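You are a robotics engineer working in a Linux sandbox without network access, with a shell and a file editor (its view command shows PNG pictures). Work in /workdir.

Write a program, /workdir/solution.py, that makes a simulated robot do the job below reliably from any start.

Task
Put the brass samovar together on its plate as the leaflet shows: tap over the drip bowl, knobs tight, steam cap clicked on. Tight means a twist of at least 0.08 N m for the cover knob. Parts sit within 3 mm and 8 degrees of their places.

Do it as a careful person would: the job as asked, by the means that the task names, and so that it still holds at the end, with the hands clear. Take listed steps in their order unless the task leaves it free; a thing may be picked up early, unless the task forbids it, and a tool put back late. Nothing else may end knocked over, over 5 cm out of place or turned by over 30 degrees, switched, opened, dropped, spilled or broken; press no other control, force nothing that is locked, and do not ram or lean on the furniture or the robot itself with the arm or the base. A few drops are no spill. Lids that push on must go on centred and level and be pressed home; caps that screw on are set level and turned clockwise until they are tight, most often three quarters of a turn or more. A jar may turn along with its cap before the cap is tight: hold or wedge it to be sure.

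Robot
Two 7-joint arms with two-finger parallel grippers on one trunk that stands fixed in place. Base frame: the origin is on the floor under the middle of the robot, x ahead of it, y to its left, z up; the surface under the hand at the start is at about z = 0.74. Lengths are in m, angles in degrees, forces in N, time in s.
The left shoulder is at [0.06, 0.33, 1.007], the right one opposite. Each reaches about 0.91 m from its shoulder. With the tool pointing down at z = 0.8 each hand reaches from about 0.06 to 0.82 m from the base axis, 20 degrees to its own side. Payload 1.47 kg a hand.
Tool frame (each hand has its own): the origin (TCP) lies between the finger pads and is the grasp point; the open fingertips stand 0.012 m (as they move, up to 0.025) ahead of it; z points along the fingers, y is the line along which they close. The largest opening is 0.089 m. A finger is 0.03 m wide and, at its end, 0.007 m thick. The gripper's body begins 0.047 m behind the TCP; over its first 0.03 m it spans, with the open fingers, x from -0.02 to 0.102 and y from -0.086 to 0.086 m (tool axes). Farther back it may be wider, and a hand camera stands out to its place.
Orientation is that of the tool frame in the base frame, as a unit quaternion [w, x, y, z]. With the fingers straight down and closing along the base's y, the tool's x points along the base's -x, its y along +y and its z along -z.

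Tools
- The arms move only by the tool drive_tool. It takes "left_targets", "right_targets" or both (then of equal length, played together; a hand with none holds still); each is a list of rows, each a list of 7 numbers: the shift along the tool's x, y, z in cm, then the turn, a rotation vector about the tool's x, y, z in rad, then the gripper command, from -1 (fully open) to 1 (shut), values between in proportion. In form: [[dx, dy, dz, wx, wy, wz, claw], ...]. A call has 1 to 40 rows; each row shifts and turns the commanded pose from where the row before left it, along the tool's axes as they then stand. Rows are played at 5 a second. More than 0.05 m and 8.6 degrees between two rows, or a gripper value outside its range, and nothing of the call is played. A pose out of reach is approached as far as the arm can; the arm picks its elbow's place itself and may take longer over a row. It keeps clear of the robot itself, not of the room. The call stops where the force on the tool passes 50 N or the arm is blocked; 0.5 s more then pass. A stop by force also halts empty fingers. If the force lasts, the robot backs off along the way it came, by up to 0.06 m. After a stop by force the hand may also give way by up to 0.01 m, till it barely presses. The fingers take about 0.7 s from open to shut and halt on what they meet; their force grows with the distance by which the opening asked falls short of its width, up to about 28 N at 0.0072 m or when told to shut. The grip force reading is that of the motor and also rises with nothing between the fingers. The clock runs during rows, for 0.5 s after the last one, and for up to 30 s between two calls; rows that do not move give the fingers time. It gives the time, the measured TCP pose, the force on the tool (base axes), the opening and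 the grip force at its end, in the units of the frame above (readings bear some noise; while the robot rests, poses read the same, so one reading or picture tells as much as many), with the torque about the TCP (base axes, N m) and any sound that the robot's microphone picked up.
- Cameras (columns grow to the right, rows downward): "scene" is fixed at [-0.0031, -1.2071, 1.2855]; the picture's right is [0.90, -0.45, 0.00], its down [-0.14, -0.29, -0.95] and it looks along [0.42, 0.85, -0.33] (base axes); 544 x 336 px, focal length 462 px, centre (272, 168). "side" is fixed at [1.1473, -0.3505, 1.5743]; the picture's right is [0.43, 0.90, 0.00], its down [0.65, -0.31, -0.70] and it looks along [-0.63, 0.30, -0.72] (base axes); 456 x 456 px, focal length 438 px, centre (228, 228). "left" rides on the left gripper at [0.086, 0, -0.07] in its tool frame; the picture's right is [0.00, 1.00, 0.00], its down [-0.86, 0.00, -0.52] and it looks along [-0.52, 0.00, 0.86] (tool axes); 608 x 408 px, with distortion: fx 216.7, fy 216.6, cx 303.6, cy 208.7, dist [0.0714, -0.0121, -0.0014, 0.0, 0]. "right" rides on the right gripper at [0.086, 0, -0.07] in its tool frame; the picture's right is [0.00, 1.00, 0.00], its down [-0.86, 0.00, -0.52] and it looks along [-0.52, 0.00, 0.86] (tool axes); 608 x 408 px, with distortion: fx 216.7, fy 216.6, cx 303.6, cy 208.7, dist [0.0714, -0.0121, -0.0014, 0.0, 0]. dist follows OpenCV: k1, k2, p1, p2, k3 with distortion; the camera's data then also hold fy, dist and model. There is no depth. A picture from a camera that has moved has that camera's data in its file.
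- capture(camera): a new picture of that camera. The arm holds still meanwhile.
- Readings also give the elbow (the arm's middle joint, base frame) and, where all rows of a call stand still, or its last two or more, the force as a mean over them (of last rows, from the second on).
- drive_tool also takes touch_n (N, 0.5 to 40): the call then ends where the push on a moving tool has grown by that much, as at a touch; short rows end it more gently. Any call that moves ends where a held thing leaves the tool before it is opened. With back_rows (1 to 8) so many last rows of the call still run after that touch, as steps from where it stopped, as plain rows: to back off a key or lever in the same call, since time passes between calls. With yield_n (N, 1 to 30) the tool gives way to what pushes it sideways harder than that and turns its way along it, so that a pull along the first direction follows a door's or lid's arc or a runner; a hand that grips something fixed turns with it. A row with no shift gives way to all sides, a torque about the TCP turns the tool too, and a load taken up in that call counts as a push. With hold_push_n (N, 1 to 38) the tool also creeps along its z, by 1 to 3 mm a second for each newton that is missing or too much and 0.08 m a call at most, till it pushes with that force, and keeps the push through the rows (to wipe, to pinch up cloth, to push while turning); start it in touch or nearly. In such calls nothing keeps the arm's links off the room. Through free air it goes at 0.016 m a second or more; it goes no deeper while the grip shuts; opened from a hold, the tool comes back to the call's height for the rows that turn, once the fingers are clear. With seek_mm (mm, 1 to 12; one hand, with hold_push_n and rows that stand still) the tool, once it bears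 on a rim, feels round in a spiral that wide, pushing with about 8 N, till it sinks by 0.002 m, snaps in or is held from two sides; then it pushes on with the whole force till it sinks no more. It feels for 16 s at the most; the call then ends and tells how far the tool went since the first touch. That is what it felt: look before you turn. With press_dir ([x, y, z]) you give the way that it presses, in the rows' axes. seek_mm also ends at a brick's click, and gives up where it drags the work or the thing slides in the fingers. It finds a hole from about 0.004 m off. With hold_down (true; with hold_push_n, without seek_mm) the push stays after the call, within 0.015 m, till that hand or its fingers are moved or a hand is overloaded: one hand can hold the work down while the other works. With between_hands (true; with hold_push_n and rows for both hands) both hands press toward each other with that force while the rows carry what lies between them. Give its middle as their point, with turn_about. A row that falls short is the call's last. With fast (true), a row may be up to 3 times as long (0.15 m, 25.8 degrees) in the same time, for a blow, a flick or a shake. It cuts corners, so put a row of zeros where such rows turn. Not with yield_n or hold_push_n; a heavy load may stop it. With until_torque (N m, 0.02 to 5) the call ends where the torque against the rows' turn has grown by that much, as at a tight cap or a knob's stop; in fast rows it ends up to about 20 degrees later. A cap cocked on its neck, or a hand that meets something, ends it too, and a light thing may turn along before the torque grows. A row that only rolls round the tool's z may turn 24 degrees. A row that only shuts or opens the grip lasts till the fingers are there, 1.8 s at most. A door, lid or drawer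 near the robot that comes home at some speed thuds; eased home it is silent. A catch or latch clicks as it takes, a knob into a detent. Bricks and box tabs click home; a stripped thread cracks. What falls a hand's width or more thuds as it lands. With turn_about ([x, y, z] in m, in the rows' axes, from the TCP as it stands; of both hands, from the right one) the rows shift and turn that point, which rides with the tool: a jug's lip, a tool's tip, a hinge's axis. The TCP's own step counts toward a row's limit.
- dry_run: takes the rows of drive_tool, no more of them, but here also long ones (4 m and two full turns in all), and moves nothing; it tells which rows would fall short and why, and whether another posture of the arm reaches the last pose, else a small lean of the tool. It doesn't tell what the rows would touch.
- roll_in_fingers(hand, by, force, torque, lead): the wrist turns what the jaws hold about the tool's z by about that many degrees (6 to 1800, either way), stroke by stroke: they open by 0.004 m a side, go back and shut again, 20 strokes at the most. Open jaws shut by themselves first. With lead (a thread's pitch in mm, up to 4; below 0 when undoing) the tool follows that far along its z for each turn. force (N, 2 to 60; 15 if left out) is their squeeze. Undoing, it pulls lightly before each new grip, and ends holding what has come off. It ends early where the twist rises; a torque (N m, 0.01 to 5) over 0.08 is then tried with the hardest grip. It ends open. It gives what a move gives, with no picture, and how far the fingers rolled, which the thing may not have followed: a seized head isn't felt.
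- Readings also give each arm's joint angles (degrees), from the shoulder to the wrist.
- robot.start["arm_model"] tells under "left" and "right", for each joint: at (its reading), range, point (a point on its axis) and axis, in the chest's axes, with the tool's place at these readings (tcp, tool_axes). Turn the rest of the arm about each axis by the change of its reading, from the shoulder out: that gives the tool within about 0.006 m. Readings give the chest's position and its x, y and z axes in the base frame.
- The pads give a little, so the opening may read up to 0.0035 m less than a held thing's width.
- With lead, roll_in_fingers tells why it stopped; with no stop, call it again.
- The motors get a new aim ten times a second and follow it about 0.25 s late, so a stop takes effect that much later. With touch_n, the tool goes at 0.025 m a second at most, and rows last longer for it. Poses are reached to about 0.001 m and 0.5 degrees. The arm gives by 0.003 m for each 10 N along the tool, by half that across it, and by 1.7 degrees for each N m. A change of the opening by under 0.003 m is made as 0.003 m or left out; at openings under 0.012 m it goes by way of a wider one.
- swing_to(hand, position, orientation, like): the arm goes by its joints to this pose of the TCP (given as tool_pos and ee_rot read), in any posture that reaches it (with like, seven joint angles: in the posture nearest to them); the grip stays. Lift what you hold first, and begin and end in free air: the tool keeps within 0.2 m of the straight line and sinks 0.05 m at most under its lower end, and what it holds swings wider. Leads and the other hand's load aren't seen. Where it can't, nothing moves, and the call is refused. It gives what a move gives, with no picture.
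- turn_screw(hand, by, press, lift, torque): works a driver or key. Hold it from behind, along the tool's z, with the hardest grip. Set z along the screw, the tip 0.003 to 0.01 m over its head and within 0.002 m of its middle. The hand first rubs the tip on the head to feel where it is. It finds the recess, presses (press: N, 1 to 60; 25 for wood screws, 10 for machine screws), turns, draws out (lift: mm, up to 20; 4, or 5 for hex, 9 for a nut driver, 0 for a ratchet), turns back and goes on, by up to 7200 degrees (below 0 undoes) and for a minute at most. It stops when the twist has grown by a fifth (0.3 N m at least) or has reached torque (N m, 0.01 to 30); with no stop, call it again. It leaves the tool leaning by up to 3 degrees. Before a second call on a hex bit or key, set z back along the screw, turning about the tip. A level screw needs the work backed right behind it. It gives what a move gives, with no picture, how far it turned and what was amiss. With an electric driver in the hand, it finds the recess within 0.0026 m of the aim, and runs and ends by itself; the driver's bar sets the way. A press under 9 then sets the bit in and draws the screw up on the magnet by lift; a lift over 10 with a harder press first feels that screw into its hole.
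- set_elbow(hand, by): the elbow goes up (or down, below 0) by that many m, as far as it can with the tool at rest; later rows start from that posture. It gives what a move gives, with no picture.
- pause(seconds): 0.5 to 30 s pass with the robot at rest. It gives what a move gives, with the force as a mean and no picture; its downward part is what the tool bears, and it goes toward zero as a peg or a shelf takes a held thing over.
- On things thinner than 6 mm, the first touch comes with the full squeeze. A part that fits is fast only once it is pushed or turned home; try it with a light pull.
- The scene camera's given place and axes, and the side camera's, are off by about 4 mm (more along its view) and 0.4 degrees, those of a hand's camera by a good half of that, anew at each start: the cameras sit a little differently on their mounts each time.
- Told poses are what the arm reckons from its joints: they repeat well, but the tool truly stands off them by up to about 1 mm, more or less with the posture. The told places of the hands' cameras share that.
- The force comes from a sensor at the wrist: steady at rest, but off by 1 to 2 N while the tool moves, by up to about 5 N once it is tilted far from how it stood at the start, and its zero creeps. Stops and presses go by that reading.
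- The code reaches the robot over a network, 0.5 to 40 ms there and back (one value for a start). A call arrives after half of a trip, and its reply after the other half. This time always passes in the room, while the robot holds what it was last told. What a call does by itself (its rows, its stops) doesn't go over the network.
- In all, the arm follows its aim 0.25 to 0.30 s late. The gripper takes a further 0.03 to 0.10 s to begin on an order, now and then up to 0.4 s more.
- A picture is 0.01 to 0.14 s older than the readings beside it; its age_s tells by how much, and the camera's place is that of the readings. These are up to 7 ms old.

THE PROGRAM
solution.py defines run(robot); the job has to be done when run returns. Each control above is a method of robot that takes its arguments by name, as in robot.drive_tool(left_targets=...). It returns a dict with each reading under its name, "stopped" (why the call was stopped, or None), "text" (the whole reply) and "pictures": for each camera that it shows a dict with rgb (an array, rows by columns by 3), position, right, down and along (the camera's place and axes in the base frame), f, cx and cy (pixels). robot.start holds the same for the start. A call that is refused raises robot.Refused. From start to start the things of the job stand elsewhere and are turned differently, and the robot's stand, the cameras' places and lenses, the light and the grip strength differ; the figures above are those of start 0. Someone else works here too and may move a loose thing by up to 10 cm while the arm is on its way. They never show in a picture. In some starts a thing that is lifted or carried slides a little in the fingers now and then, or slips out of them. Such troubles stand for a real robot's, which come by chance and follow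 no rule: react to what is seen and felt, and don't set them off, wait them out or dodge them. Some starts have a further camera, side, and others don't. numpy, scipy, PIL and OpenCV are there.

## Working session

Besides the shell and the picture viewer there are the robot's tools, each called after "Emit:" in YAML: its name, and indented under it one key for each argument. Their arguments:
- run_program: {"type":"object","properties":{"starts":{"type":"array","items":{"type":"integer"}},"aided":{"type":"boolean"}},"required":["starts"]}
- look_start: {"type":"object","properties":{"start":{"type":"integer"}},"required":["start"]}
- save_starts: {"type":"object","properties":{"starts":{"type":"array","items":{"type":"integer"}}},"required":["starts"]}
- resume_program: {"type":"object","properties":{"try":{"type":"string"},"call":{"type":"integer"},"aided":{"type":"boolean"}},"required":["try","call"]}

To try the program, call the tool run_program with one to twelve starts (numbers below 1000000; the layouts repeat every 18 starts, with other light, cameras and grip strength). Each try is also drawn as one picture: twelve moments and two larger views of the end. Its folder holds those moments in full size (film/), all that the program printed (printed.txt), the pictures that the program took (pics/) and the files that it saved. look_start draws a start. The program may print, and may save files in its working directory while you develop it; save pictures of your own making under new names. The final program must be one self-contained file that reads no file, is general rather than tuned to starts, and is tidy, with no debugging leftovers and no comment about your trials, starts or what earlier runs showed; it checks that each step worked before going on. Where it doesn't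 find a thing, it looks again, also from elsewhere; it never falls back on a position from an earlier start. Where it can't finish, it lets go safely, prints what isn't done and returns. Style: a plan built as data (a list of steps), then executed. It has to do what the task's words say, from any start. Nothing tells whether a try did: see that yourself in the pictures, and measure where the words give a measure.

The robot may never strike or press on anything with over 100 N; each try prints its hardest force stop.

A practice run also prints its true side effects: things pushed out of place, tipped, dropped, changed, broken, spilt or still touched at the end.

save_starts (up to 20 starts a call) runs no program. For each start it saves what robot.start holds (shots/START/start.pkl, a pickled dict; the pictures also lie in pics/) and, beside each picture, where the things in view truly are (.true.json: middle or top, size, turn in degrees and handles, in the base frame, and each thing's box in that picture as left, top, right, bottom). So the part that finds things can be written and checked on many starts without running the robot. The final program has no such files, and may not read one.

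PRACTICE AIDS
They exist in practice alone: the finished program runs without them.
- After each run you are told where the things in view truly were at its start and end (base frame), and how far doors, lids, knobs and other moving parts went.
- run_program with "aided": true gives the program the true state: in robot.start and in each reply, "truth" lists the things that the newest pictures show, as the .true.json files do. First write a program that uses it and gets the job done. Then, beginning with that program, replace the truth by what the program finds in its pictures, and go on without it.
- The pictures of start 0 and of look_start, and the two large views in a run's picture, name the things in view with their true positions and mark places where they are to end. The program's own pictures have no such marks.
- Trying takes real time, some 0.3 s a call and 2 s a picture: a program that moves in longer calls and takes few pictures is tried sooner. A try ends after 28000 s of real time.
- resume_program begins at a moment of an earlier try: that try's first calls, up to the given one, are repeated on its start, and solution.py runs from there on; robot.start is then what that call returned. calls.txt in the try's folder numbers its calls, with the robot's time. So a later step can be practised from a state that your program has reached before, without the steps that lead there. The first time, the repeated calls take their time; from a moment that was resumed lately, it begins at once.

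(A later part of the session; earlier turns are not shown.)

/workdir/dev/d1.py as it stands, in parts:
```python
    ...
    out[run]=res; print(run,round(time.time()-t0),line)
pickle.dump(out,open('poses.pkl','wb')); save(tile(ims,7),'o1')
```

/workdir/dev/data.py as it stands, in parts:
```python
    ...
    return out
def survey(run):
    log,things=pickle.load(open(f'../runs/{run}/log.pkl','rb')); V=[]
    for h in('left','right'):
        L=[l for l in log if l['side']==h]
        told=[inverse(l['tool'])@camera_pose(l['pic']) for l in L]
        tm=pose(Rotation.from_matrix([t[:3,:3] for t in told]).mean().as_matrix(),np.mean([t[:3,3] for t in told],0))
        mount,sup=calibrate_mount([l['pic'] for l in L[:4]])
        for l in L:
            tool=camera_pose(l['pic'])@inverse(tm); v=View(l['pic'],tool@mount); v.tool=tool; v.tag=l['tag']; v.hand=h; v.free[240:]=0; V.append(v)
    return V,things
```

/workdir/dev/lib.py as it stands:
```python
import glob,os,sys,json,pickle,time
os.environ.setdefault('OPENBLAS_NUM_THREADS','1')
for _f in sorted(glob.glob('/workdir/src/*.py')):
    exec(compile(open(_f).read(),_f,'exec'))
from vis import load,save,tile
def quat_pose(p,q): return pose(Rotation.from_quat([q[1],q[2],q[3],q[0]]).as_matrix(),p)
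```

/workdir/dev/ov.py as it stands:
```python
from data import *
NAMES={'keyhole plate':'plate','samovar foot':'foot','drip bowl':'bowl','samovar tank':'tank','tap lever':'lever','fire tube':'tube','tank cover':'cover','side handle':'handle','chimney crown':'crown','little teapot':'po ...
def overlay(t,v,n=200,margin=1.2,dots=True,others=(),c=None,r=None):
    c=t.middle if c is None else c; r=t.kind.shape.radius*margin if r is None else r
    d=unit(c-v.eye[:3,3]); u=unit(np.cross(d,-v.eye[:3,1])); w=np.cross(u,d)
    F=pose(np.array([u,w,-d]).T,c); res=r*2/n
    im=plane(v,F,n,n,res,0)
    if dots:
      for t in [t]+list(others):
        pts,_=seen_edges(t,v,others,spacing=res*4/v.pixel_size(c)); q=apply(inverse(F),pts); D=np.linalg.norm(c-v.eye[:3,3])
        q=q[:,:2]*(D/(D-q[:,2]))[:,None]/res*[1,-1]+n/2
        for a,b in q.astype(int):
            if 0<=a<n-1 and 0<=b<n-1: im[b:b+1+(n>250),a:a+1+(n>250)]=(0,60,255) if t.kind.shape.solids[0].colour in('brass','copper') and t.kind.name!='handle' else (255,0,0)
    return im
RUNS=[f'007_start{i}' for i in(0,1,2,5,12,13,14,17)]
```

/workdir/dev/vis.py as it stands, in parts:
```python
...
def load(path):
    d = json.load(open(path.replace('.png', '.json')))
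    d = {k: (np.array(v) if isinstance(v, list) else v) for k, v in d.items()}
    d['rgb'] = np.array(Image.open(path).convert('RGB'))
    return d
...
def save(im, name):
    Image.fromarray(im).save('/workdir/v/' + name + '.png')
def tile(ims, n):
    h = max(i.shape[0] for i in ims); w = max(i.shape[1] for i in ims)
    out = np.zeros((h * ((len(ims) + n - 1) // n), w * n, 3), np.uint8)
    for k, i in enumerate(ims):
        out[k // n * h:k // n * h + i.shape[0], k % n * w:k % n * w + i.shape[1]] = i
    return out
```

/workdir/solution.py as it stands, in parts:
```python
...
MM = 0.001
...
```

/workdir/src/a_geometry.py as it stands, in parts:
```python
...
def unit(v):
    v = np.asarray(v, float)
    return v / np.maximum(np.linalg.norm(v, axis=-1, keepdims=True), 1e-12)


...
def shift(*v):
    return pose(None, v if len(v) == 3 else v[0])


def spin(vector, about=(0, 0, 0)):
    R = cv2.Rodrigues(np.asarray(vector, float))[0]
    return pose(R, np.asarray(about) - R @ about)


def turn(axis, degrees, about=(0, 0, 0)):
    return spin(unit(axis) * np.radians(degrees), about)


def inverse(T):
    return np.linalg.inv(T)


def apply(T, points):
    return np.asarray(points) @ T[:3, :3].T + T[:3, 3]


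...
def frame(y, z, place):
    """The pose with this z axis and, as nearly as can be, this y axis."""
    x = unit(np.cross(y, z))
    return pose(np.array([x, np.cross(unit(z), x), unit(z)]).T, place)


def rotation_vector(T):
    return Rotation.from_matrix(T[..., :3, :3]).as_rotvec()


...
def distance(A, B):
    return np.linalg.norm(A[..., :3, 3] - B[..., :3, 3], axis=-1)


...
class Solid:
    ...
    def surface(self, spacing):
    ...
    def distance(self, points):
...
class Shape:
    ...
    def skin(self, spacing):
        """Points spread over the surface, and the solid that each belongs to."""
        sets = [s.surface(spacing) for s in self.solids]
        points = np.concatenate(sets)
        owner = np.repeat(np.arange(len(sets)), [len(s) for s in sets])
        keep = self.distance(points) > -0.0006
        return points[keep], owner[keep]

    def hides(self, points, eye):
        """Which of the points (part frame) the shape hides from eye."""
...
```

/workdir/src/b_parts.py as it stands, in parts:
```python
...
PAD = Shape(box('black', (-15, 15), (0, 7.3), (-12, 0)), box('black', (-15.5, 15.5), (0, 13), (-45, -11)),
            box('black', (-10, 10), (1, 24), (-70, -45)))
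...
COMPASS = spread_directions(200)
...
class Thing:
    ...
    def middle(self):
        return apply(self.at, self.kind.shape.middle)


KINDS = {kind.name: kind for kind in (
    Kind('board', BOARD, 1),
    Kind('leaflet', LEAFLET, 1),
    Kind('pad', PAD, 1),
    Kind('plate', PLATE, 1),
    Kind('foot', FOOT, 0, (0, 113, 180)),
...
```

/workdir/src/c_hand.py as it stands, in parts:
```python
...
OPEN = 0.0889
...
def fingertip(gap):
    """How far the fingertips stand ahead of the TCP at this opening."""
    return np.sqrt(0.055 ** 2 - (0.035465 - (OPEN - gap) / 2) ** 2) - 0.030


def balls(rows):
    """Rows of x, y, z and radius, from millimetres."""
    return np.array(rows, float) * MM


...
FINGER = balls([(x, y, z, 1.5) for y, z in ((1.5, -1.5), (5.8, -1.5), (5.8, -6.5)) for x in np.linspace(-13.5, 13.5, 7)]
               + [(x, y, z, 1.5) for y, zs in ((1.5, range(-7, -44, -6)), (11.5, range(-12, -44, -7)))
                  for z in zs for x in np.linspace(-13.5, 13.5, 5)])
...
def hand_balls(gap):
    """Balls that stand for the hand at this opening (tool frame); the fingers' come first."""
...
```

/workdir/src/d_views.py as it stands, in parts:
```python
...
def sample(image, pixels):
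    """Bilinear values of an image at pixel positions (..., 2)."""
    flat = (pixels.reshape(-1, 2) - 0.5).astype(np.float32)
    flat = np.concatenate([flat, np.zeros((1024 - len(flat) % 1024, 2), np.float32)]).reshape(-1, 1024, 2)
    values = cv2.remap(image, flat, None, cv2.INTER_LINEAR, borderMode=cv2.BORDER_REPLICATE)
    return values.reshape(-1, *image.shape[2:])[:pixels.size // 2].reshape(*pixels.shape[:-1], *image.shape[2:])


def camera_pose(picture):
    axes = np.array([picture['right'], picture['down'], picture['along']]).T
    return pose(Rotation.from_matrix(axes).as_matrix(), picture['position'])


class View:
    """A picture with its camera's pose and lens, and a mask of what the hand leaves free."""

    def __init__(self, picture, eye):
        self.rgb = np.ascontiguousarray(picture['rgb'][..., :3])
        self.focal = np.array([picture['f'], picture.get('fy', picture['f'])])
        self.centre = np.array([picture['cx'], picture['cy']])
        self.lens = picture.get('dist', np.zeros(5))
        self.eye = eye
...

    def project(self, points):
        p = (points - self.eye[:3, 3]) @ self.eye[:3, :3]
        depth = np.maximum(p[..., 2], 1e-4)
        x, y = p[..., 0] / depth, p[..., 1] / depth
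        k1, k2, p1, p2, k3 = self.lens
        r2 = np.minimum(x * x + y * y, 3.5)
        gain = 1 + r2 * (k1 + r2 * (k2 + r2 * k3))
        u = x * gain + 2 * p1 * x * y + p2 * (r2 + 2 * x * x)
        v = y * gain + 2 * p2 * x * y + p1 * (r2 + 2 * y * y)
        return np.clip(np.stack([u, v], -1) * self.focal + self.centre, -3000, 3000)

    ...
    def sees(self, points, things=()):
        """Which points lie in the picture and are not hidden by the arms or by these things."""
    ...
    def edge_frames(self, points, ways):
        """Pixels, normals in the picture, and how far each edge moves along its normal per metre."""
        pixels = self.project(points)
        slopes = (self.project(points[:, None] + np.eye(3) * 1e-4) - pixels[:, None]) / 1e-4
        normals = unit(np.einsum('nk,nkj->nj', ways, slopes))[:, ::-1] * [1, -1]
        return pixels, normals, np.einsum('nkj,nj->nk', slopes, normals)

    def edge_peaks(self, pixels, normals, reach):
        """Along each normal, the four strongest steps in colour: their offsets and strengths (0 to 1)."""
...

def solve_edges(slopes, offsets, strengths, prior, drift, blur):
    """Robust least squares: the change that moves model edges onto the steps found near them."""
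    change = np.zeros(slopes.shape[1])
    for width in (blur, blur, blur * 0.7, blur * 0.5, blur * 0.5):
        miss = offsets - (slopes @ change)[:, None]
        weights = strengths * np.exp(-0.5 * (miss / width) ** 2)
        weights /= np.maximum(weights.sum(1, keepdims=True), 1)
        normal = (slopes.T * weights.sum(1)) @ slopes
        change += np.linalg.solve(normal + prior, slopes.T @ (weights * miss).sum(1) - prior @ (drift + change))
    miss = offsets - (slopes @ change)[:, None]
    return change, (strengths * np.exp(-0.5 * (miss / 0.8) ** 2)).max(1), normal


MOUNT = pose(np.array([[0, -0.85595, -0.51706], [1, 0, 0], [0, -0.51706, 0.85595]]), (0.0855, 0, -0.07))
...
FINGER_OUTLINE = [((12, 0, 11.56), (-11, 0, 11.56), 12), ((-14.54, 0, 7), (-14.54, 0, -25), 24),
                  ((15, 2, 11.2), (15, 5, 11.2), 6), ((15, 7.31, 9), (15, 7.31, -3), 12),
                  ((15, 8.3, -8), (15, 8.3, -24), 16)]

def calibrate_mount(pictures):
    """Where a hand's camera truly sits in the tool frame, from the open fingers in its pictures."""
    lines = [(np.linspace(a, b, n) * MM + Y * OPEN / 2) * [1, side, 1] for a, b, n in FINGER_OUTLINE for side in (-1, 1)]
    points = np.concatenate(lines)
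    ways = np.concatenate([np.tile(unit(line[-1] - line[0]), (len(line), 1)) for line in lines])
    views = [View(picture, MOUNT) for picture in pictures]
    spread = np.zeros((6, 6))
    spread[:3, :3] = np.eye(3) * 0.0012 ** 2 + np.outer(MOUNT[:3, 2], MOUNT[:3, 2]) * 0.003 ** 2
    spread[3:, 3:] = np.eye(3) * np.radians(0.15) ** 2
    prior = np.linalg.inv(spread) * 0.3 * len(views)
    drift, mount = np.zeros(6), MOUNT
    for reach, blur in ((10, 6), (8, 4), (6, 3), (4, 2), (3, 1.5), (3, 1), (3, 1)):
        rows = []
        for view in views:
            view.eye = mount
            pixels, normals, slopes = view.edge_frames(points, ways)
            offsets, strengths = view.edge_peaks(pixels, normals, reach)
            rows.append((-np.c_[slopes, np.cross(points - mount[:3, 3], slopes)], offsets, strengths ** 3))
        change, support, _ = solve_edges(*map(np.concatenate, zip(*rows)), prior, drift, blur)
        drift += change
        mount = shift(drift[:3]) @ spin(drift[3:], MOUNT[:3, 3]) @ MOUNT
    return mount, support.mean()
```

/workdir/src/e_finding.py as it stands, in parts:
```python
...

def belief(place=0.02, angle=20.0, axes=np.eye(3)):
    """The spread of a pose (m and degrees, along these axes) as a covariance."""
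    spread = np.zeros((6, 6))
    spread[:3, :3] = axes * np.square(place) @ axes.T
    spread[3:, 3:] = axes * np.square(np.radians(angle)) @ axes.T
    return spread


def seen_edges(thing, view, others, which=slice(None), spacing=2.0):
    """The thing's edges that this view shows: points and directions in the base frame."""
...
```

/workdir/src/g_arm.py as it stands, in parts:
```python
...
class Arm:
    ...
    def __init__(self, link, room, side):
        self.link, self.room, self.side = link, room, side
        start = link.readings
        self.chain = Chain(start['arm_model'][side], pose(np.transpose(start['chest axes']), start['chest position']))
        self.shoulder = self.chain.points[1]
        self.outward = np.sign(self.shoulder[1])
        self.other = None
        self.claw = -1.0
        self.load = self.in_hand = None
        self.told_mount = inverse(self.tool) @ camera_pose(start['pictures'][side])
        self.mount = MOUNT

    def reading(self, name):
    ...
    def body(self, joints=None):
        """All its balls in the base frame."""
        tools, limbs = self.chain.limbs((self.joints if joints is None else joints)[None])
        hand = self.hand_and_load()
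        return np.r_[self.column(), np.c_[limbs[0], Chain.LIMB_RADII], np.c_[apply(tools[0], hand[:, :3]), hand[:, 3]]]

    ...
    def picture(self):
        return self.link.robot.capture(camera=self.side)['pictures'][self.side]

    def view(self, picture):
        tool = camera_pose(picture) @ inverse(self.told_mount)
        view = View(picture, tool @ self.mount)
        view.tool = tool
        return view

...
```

View /workdir/v/s1.png

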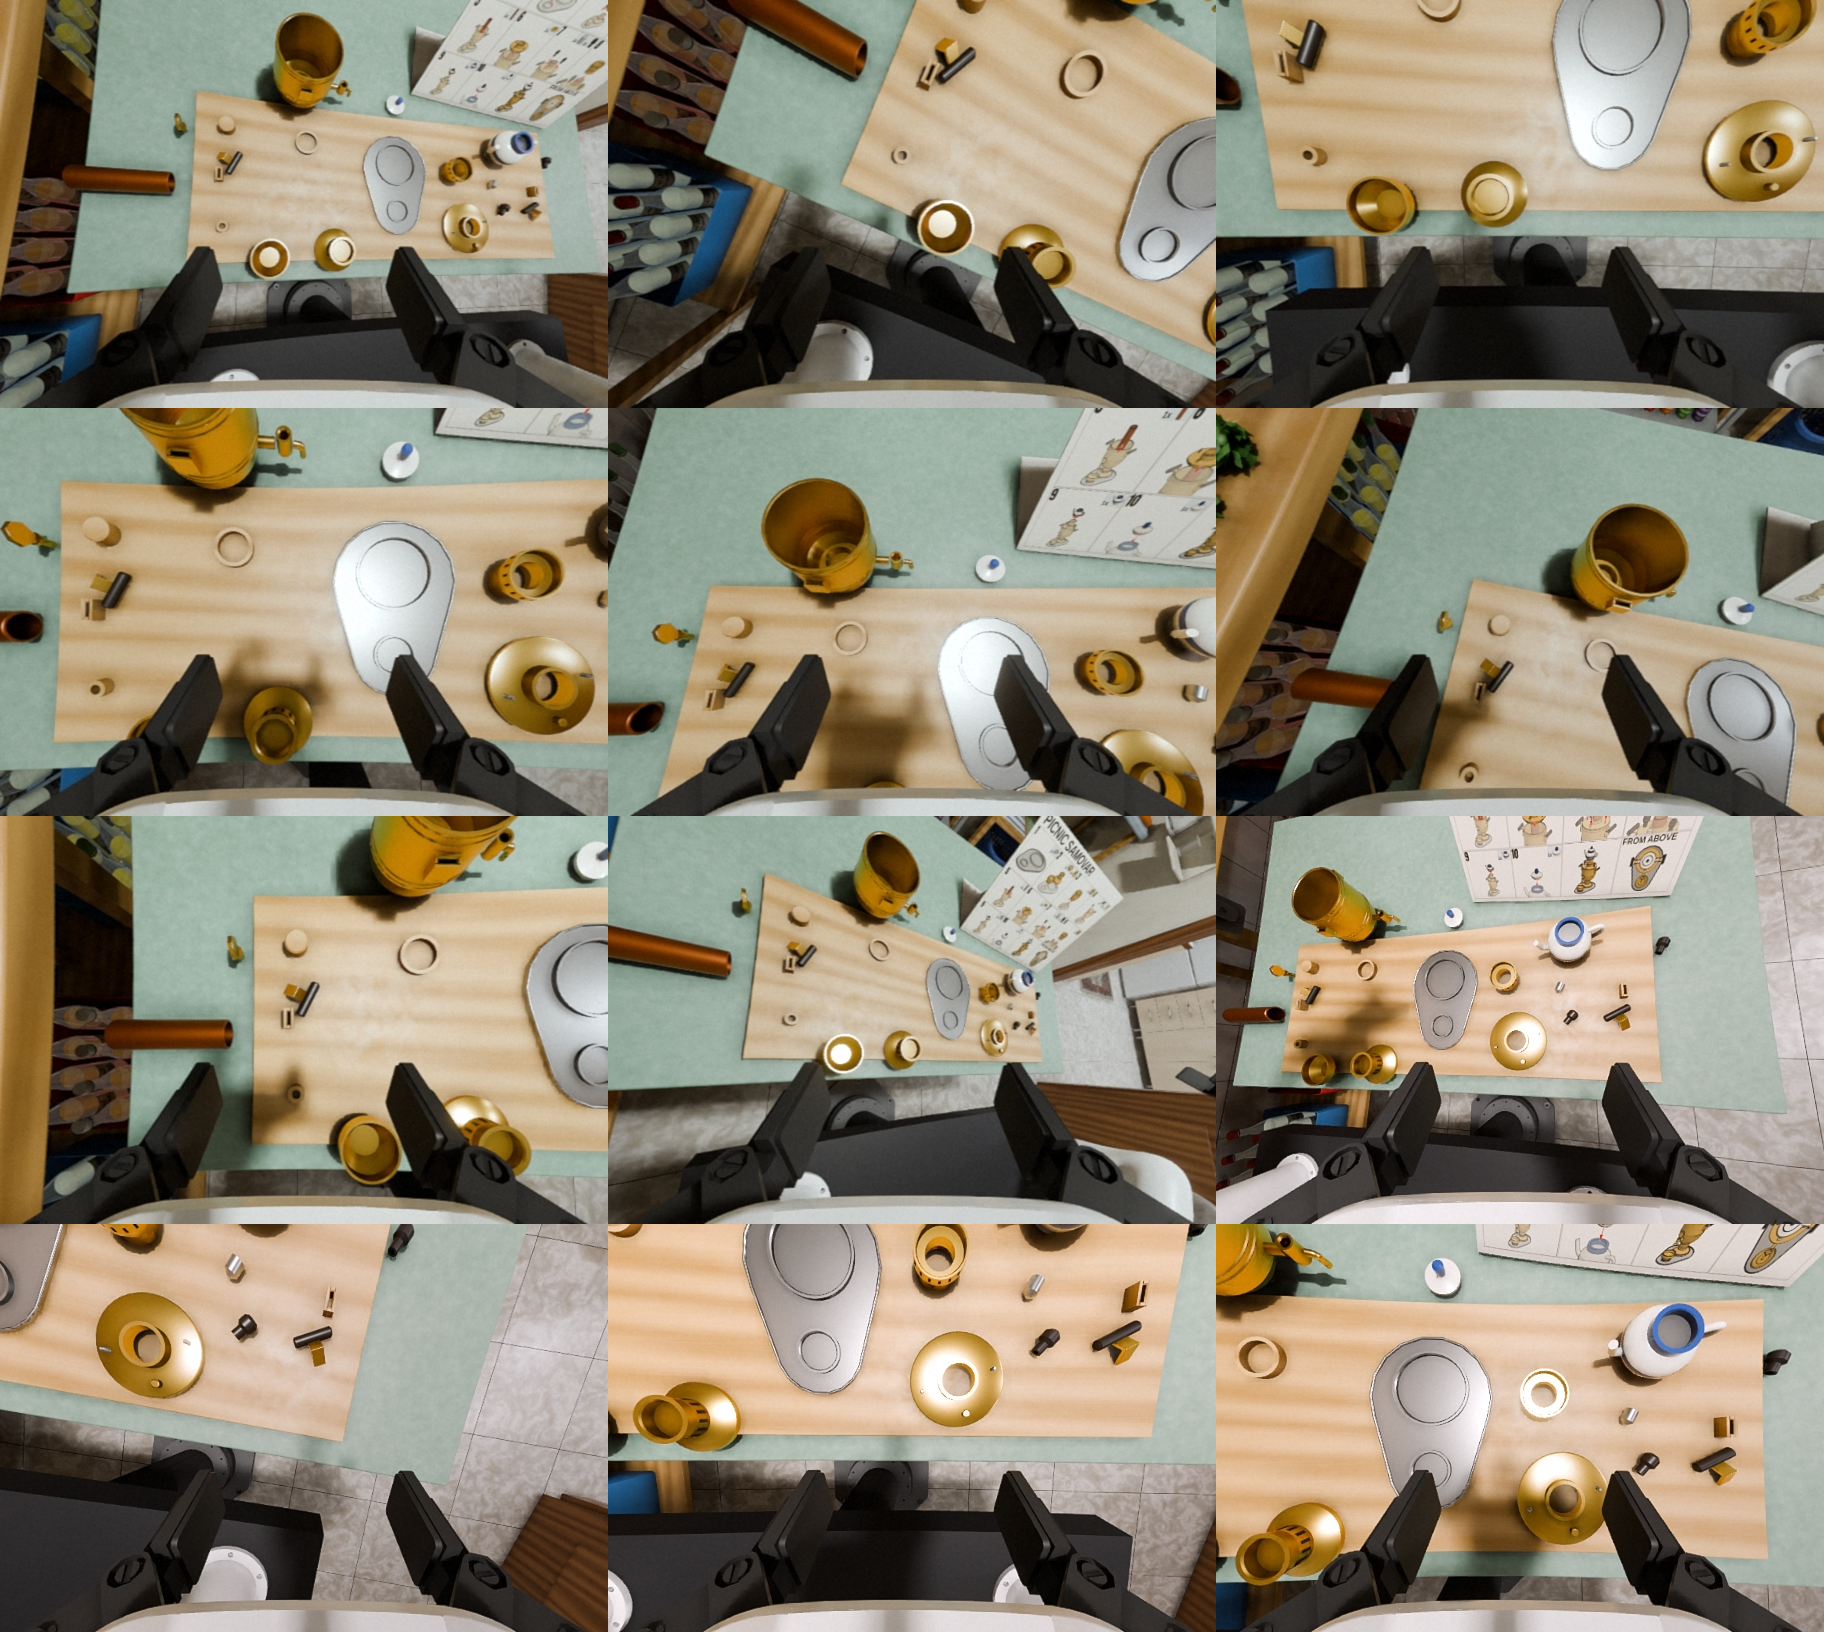

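```bash
cd /workdir/dev; cat > c1.py <<'E'
from ov import *
P=pickle.load(open('poses.pkl','rb'))
COL={'brass':(255,200,0),'copper':(255,0,0),'black':(0,0,0),'white':(200,200,255),'blue':(0,0,255),'steel':(120,120,120),'wood':(160,90,40),'green':(0,160,0)}
ims=[]
for run in RUNS:
    V,th=survey(run); T=[Thing(n,KINDS[n],a) for n,a in P[run]]
    pl=[t for t in T if t.name=='plate'][0]; b=pl.at[:3,3]*[1,1,0]+(-.05,0,.752)
    im=np.full((300,600,3),255,np.uint8); rng=np.random.default_rng(0)
    for v in V:
        if v.tag!='near': continue
        def cols(p,o=T):
            k=v.sees(p,o); return sample(v.rgb,v.project(p[k])).astype(float) if k.any() else np.zeros((0,3))
        w=cols(b+rng.uniform(-1,1,(500,3))*(.16,.43,0))
        g=b+rng.uniform(-1,1,(1500,3))*(.16,.5,0)+(.16,0,-.012); g=g[(abs(g-b)[:,:2]>(.19,.45)).any(1)&((g-b)[:,1]>-.0)|((g-b)[:,1]<-.45)&((g-b)[:,0]<.17)]; g=cols(g)
        if len(w)<20: continue
        W=np.median(w,0); D={'wood':w,'green':g}
        for t in T:
            if t.name=='plate': continue
            pts,own=t.kind.shape.skin(t.kind.shape.radius/5); pts=apply(t.at,pts)
            k=v.sees(pts,T)&v.sees(pts+(.002,0,0),[])
            d=unit(pts-v.eye[:3,3]); k&=t.kind.shape.distance(apply(inverse(t.at),pts-d*.002))>.0012
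            for i,s in enumerate(t.kind.shape.solids):
                if (k&(own==i)).any(): D[s.colour]=np.r_[D.get(s.colour,np.zeros((0,3))),sample(v.rgb,v.project(pts[k&(own==i)]))]
        for c,a in D.items():
            l=np.log((a+12)/(W+12)); u=l[:,0]-l[:,1]; s=l[:,1]-l[:,2]; m=l.mean(1)
            for x,y,z in zip(u,s,m):
                cv2.circle(im,(int(130+x*130),int(200-y*110)),0,COL[c],-1); cv2.circle(im,(int(np.clip(540+z*110,300,599)),int(200-y*110)),0,COL[c],-1)
    cv2.putText(im,run+str(W.astype(int)),(5,15),0,.5,(0,0,0)); ims.append(im)
save(tile(ims,3),'c1')
E
time python3 c1.py
```

```text
real	0m7.495s
user	0m6.860s
sys	0m0.368s
```

View /workdir/v/c1.png

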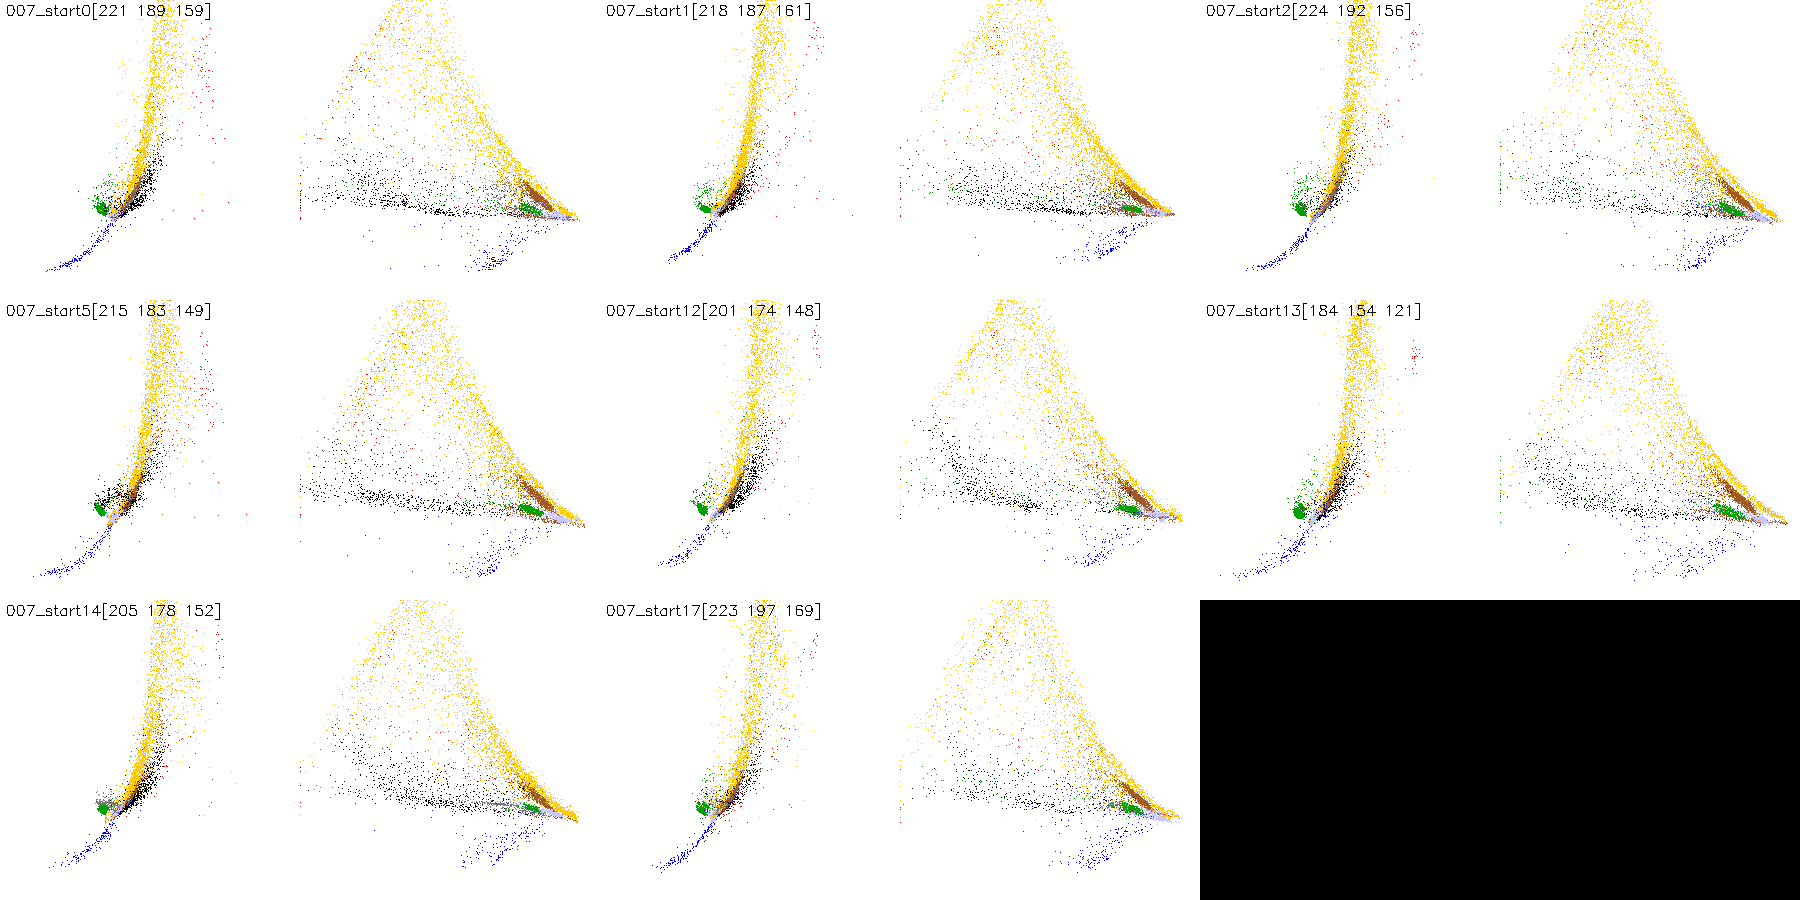

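```bash
cd /workdir; python3 - <<'E'
import re
p='src/d_views.py'; s=open(p).read()
a=s.index('class View:'); b=s.index('    def project(self')
s=s[:a]+'''def ramp(value, start, end):
    return np.clip((value - start) / (end - start), 0, 1)


@dataclass
class Camera:
    """What is learnt about a hand's camera: where it sits in the tool frame, and how it shows the board's wood."""
    mount: np.ndarray
    wood: tuple = (210, 180, 150)


class View:
    """A picture with its camera's pose and lens. free masks what the camera's own hand leaves to be seen;
    fingers and balls stand for the other arm."""

    def __init__(self, picture, camera, tool=np.eye(4)):
        self.rgb = np.ascontiguousarray(picture['rgb'][..., :3])
        self.focal = np.array([picture['f'], picture.get('fy', picture['f'])])
        self.centre = np.array([picture['cx'], picture['cy']])
        self.lens = picture.get('dist', np.zeros(5))
        self.camera, self.tool, self.eye = camera, tool, tool @ camera.mount
        self.free = np.zeros(self.rgb.shape[:2], np.uint8)
        self.free[3:-3, 3:-3] = 1
        self.fingers, self.balls = [], np.zeros((0, 4))
        self.grains, self.tints = {}, {}

    def cover(self, points, margin=5):
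        """Mask what a convex body with these corners hides."""
        hull = cv2.convexHull(self.project(points).astype(np.int32))
        cv2.fillConvexPoly(self.free, hull, 0)
        cv2.polylines(self.free, [hull], True, 0, margin)

    def tint(self, colour):
        """How much each pixel looks like this colour, from 0 to 100. Steel is whatever stands out in grey."""
        if colour not in self.tints:
            smooth = cv2.GaussianBlur(self.rgb, (0, 0), 0.8)
            tones = np.log((smooth + np.float32(12)) / (np.float32(self.camera.wood) + 12))
            warm, yellow, light = tones[..., 0] - tones[..., 1], tones[..., 1] - tones[..., 2], tones.mean(2)
            if colour == 'brass':
                share = np.maximum(ramp(yellow, 0.3, 0.7), ramp(yellow + 1.3 * light, 0.08, 0.2) * ramp(warm, -0.01, -0.06))
            elif colour == 'copper':
                share = ramp(warm - 0.12 * yellow, 0.25, 0.4)
            elif colour == 'black':
                share = ramp(light, -0.4, -0.9) * ramp(yellow, 0.9, 0.5)
            elif colour == 'blue':
                share = ramp(yellow, -0.22, -0.38)
            elif colour == 'white':
                share = ramp(yellow, -0.05, -0.11) * ramp(warm - 0.2 * light, -0.19, -0.14) * ramp(light, -0.6, -0.3)
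            else:
                odd = np.log((smooth + np.float32(12)) / (cv2.medianBlur(smooth, 61) + np.float32(12)))
                share = ramp(abs(odd).mean(2) + 2 * abs(odd[..., 0] - odd[..., 2]), 0.15, 0.35) * ramp(yellow, 0.35, 0.15)
            self.tints[colour] = np.uint8(100 * share)
        return self.tints[colour]

'''+s[b:]
s=s.replace("views = [View(picture, MOUNT) for picture in pictures]","views = [View(picture, Camera(MOUNT)) for picture in pictures]")
open(p,'w').write(s)
p='src/g_arm.py'; s=open(p).read()
s=s.replace("        self.mount = MOUNT\n","        self.camera = Camera(MOUNT)\n")
a=s.index('    def view(self'); 
s=s[:a]+'''    def fingers(self):
        pad = shift(0, self.gap / 2, fingertip(self.gap))
        return [Thing('finger', KINDS['pad'], self.tool @ turn(Z, angle) @ pad) for angle in (0, 180)]

    def view(self, picture=None):
        view = View(picture or self.picture(), self.camera, self.tool)
        mask_hand(view, self.gap)
        view.fingers, view.balls = self.other.fingers(), self.other.body()
        view.balls = view.balls[view.balls[:, 3] > 0.005]
        return view

    def aimed(self, eye, target, up):
        """The tool pose that puts the camera at eye, with target a little above the picture's middle."""
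        along = unit(np.subtract(target, eye))
        return frame(-np.asarray(up), along, eye) @ turn(X, -15) @ inverse(self.camera.mount)
'''
s=s.replace("        self.told_mount = inverse(self.tool) @ camera_pose(start['pictures'][side])\n","")
open(p,'w').write(s)
p='src/d_views.py'; s=open(p).read()
s=s.replace('''def solve_edges(''','''def mask_hand(view, gap):
    """Mask the fingers, links and palm of the hand that carries the camera."""
    links = hand_balls(gap)[2 * len(FINGER):][:5]
    for side in (view.tool, view.tool @ turn(Z, 180)):
        for solid in PAD.solids:
            view.cover(apply(side @ shift(0, gap / 2, fingertip(gap)), solid.surface(0.02)))
        view.cover(apply(side, (links[:, None, :3] + 0.02 * COMPASS[::8]).reshape(-1, 3)))
    view.free[372:] = 0


def solve_edges(''')
open(p,'w').write(s)
E
cd dev; cat > tmp.py <<'E'
from lib import *
log,things=pickle.load(open('../runs/007_start17/log.pkl','rb'))
for h in('left','right'):
    L=[l for l in log if l['side']==h]
    told=[inverse(l['tool'])@camera_pose(l['pic']) for l in L]
    for t in told: print(h,np.round(t[:3,3]*1000,2),np.round(np.degrees(rotation_vector(inverse(told[0])@t)),3),[ (k,v) for k,v in L[0]['pic'].items() if k in('age_s',)])
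    for l in L: 
        m,s=calibrate_mount([l['pic']]); print(l['tag'],np.round(m[:3,3]*1000,2),np.round(np.degrees(rotation_vector(inverse(MOUNT)@m)),3),round(s,2))
E
python3 tmp.py
```

```text
left [ 84.   -0.5 -69.3] [ 0. -0. -0.] [('age_s', 0.035)]
left [ 86.43   0.22 -68.92] [ 0.167 -0.105 -0.076] [('age_s', 0.035)]
left [ 86.09   0.99 -69.36] [ 0.258 -0.016  0.036] [('age_s', 0.035)]
left [ 86.52   0.83 -69.42] [ 0.28  -0.043  0.057] [('age_s', 0.035)]
left [ 85.99   0.29 -69.03] [ 0.313  0.038 -0.047] [('age_s', 0.035)]
left [ 85.85   0.22 -68.74] [ 0.267  0.037 -0.072] [('age_s', 0.035)]
left [ 86.17   0.25 -68.64] [ 0.192  0.051 -0.021] [('age_s', 0.035)]
left [ 86.3    0.27 -68.84] [0.23  0.059 0.017] [('age_s', 0.035)]
left [ 8.607e+01 -6.000e-02 -6.894e+01] [ 0.198  0.038 -0.02 ] [('age_s', 0.035)]
start [ 85.44  -1.4  -69.71] [-0.015 -0.175 -0.077] 0.9
high [ 85.42  -1.42 -69.72] [-0.035 -0.191 -0.104] 0.8
near [ 85.35  -1.3  -69.7 ] [-0.007 -0.233 -0.076] 0.83
near [ 85.45  -1.44 -69.67] [-0.049 -0.169 -0.084] 0.81
near [ 85.4   -1.33 -69.72] [-0.009 -0.221 -0.056] 0.89
near [ 85.4   -1.4  -69.66] [-0.021 -0.198 -0.084] 0.89
near [ 85.4   -1.41 -69.67] [-0.018 -0.186 -0.082] 0.76
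near [ 85.34  -1.4  -69.75] [ 0.023 -0.203 -0.072] 0.87
park [ 85.3   -1.55 -69.82] [ 0.056 -0.124 -0.102] 0.64
right [ 8.52e+01 -4.00e-02 -7.09e+01] [-0.  0.  0.] [('age_s', 0.037)]
right [ 86.12   0.11 -70.34] [ 0.178  0.011 -0.181] [('age_s', 0.037)]
right [ 86.     0.37 -70.77] [ 0.285  0.058 -0.071] [('age_s', 0.037)]
right [ 86.02   0.28 -70.51] [ 0.272  0.065 -0.087] [('age_s', 0.037)]
right [ 86.08   0.21 -70.28] [ 0.224  0.013 -0.002] [('age_s', 0.037)]
right [ 85.88   0.49 -70.36] [ 0.213  0.036 -0.078] [('age_s', 0.037)]
right [ 85.85   0.19 -70.53] [ 0.206  0.049 -0.042] [('age_s', 0.037)]
right [ 86.17   0.15 -70.31] [ 0.128  0.016 -0.14 ] [('age_s', 0.037)]
start [ 83.9    2.44 -67.71] [-0.137  0.246 -0.143] 0.85
high [ 8.757e+01  7.000e-02 -7.298e+01] [0.066 0.084 0.011] 0.43
near [ 8.756e+01 -3.000e-02 -7.284e+01] [ 0.06   0.128 -0.009] 0.45
near [ 83.74   2.67 -67.77] [-0.076  0.124 -0.148] 0.8
near [ 83.84   2.43 -67.71] [-0.145  0.227 -0.193] 0.88
near [ 83.91   2.44 -67.79] [-0.166  0.249 -0.133] 0.87
near [ 8.757e+01  1.000e-02 -7.274e+01] [0.056 0.136 0.041] 0.41
park [ 87.62   0.09 -73.52] [ 0.028  0.001 -0.062] 0.41
```

```bash
cd /workdir; python3 - <<'E'
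p='src/g_arm.py'; s=open(p).read()
s=s.replace("        self.camera = Camera(MOUNT)\n","        self.camera = Camera(MOUNT, inverse(self.tool) @ camera_pose(start['pictures'][side]))\n")
s=s.replace("View(picture or self.picture(), self.camera, self.tool)","View(picture or self.picture(), self.camera)")
open(p,'w').write(s)
p='src/d_views.py'; s=open(p).read()
s=s.replace('''    """What is learnt about a hand's camera: where it sits in the tool frame, and how it shows the board's wood."""
    mount: np.ndarray
''','''    """A hand's camera: where it truly sits in the tool frame, where it is told to sit, how it shows the wood."""
    mount: np.ndarray
    told: np.ndarray
''')
s=s.replace("def __init__(self, picture, camera, tool=np.eye(4)):","def __init__(self, picture, camera):")
s=s.replace("        self.camera, self.tool, self.eye = camera, tool, tool @ camera.mount\n","        self.camera, self.tool = camera, camera_pose(picture) @ inverse(camera.told)\n        self.eye = self.tool @ camera.mount\n")
a=s.index('def calibrate_mount')
s=s[:a]+'''def calibrate_mount(pictures):
    """Where a hand's camera truly sits in the tool frame, from the open fingers in its pictures."""
    lines = [(np.linspace(a, b, n) * MM + Y * OPEN / 2) * [1, side, 1] for a, b, n in FINGER_OUTLINE for side in (-1, 1)]
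    points = np.concatenate(lines)
    ways = np.concatenate([np.tile(unit(line[-1] - line[0]), (len(line), 1)) for line in lines])
    views = [View(picture, Camera(MOUNT, MOUNT)) for picture in pictures]
    prior = np.linalg.inv(belief((0.0012, 0.0012, 0.003), 0.15, MOUNT[:3, :3])) * 0.3 * len(views)

    def settle(offset):
        drift = np.r_[MOUNT[:3, :3] @ offset * MM, 0, 0, 0]
        for reach, blur in ((7, 4), (5, 3), (4, 2), (3, 1.5), (3, 1), (3, 1)):
            rows = []
            for view in views:
                view.eye = shift(drift[:3]) @ spin(drift[3:], MOUNT[:3, 3]) @ MOUNT
                pixels, normals, slopes = view.edge_frames(points, ways)
                offsets, strengths = view.edge_peaks(pixels, normals, reach)
                rows.append((-np.c_[slopes, np.cross(points - view.eye[:3, 3], slopes)], offsets, strengths ** 3))
            change, support, _ = solve_edges(*map(np.concatenate, zip(*rows)), prior, drift, blur)
            drift += change
        return support.mean(), shift(drift[:3]) @ spin(drift[3:], MOUNT[:3, 3]) @ MOUNT

    return max(map(settle, product((-2, 0, 2), (-1.5, 1.5), (-4.5, 0, 4.5))), key=lambda found: found[0])[1]
'''
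b='''def belief(place=0.02, angle=20.0, axes=np.eye(3)):
    """The spread of a pose (m and degrees, along these axes) as a covariance."""
    spread = np.zeros((6, 6))
    spread[:3, :3] = axes * np.square(place) @ axes.T
    spread[3:, 3:] = axes * np.square(np.radians(angle)) @ axes.T
    return spread


'''
s=s.replace('def solve_edges(',b+'def solve_edges(')
open(p,'w').write(s)
p='src/e_finding.py'; s=open(p).read(); s=s.replace(b,''); open(p,'w').write(s)
p='dev/data.py'; s=open(p).read()
s=s[:s.index('def survey(run)')]+'''def survey(run):
    log,things=pickle.load(open(f'../runs/{run}/log.pkl','rb')); V=[]
    st=pickle.load(open(f'../shots/{int(run.split("start")[1])}/start.pkl','rb'))
    for h in('left','right'):
        L=[l for l in log if l['side']==h]
        tm=inverse(quat_pose(st[h+'_tool_pos'],st[h+'_ee_rot']))@camera_pose(st['pictures'][h])
        cam=Camera(calibrate_mount([l['pic'] for l in L[:2]]),tm)
        for l in L:
            v=View(l['pic'],cam); mask_hand(v,OPEN); v.tag=l['tag']; v.hand=h; V.append(v)
    return V,things
'''
open(p,'w').write(s)
E
cd dev; cat > tmp.py <<'E'
from ov import *
for run in RUNS:
    t0=time.time(); V,th=survey(run)
    for v in(V[0],V[-1]): print(run,v.hand,np.round(v.camera.mount[:3,3]*1000,2),np.round(np.degrees(rotation_vector(inverse(MOUNT)@v.camera.mount)),2),np.round(v.camera.told[:3,3]*1000,2),round(time.time()-t0,1))
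P=pickle.load(open('poses.pkl','rb')); ims=[]
for run,k in(('007_start14',-3),('007_start13',3),('007_start17',-4)):
    V,th=survey(run); v=V[k]; b=[a for n,a in P[run] if n=='plate'][0][:3,3]*[1,1,0]+(-.05,0,.752)
    p=b+np.random.uniform(-1,1,(900,3))*(.16,.43,0); v.camera.wood=np.median(sample(v.rgb,v.project(p[v.sees(p)])),0)
    ims+=[v.rgb*(v.free[...,None]*.5+.5),np.dstack([v.tint('copper'),v.tint('brass'),v.tint('blue')])*2.5,np.dstack([v.tint('black'),v.tint('steel'),v.tint('white')])*2.5]
save(tile([i.astype(np.uint8) for i in ims],3),'c1')
E
python3 tmp.py
```

```text
007_start0 left [ 85.36  -0.36 -69.92] [-0.03 -0.01 -0.04] [ 85.6    0.83 -69.9 ] 0.3
007_start0 right [ 86.15  -0.61 -71.12] [ 0.03 -0.22 -0.2 ] [ 85.5    0.34 -70.1 ] 0.3
007_start1 left [ 87.11  -0.72 -71.49] [ 0.06 -0.05  0.02] [ 87.06  -0.74 -69.68] 0.4
007_start1 right [ 85.34   1.34 -70.7 ] [-0.04  0.06  0.03] [ 85.82  -0.17 -70.74] 0.4
007_start2 left [ 86.92   0.19 -71.18] [ 0.08  0.06 -0.03] [ 86.    1.2 -69.9] 0.4
007_start2 right [ 85.57  -2.01 -64.95] [ 0.11 -0.27 -0.  ] [ 85.72   0.2  -70.74] 0.4
007_start5 left [ 85.77   0.46 -69.27] [ 0.04  0.01 -0.13] [ 85.5   1.  -69.6] 0.3
007_start5 right [ 87.27   0.37 -68.07] [ 0.14 -0.03  0.17] [ 85.9    0.64 -70.2 ] 0.3
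007_start12 left [ 85.73   0.69 -66.99] [0.03 0.12 0.15] [ 85.5  -0.9 -69.7] 0.3
007_start12 right [ 86.47   0.48 -69.42] [0.08 0.03 0.14] [ 85.6  -0.5 -70.4] 0.3
007_start13 left [ 85.15   1.43 -63.43] [ 0.12  0.2  -0.01] [ 86.5    0.23 -69.8 ] 0.3
007_start13 right [ 84.53  -0.7  -68.5 ] [-0.05 -0.11  0.1 ] [ 85.86   0.23 -70.77] 0.3
007_start14 left [ 84.46  -0.54 -70.04] [-0.1   0.14  0.38] [ 84.36  -0.56 -69.77] 0.4
007_start14 right [ 87.56   0.46 -73.62] [ 0.03 -0.11 -0.25] [ 85.3   -0.43 -70.6 ] 0.4
007_start17 left [ 85.43  -1.39 -69.71] [-0.03 -0.19 -0.08] [ 84.   -0.5 -69.4] 0.4
007_start17 right [ 83.85   2.56 -67.76] [-0.11  0.19 -0.12] [ 85.3   -0.14 -70.9 ] 0.4
```

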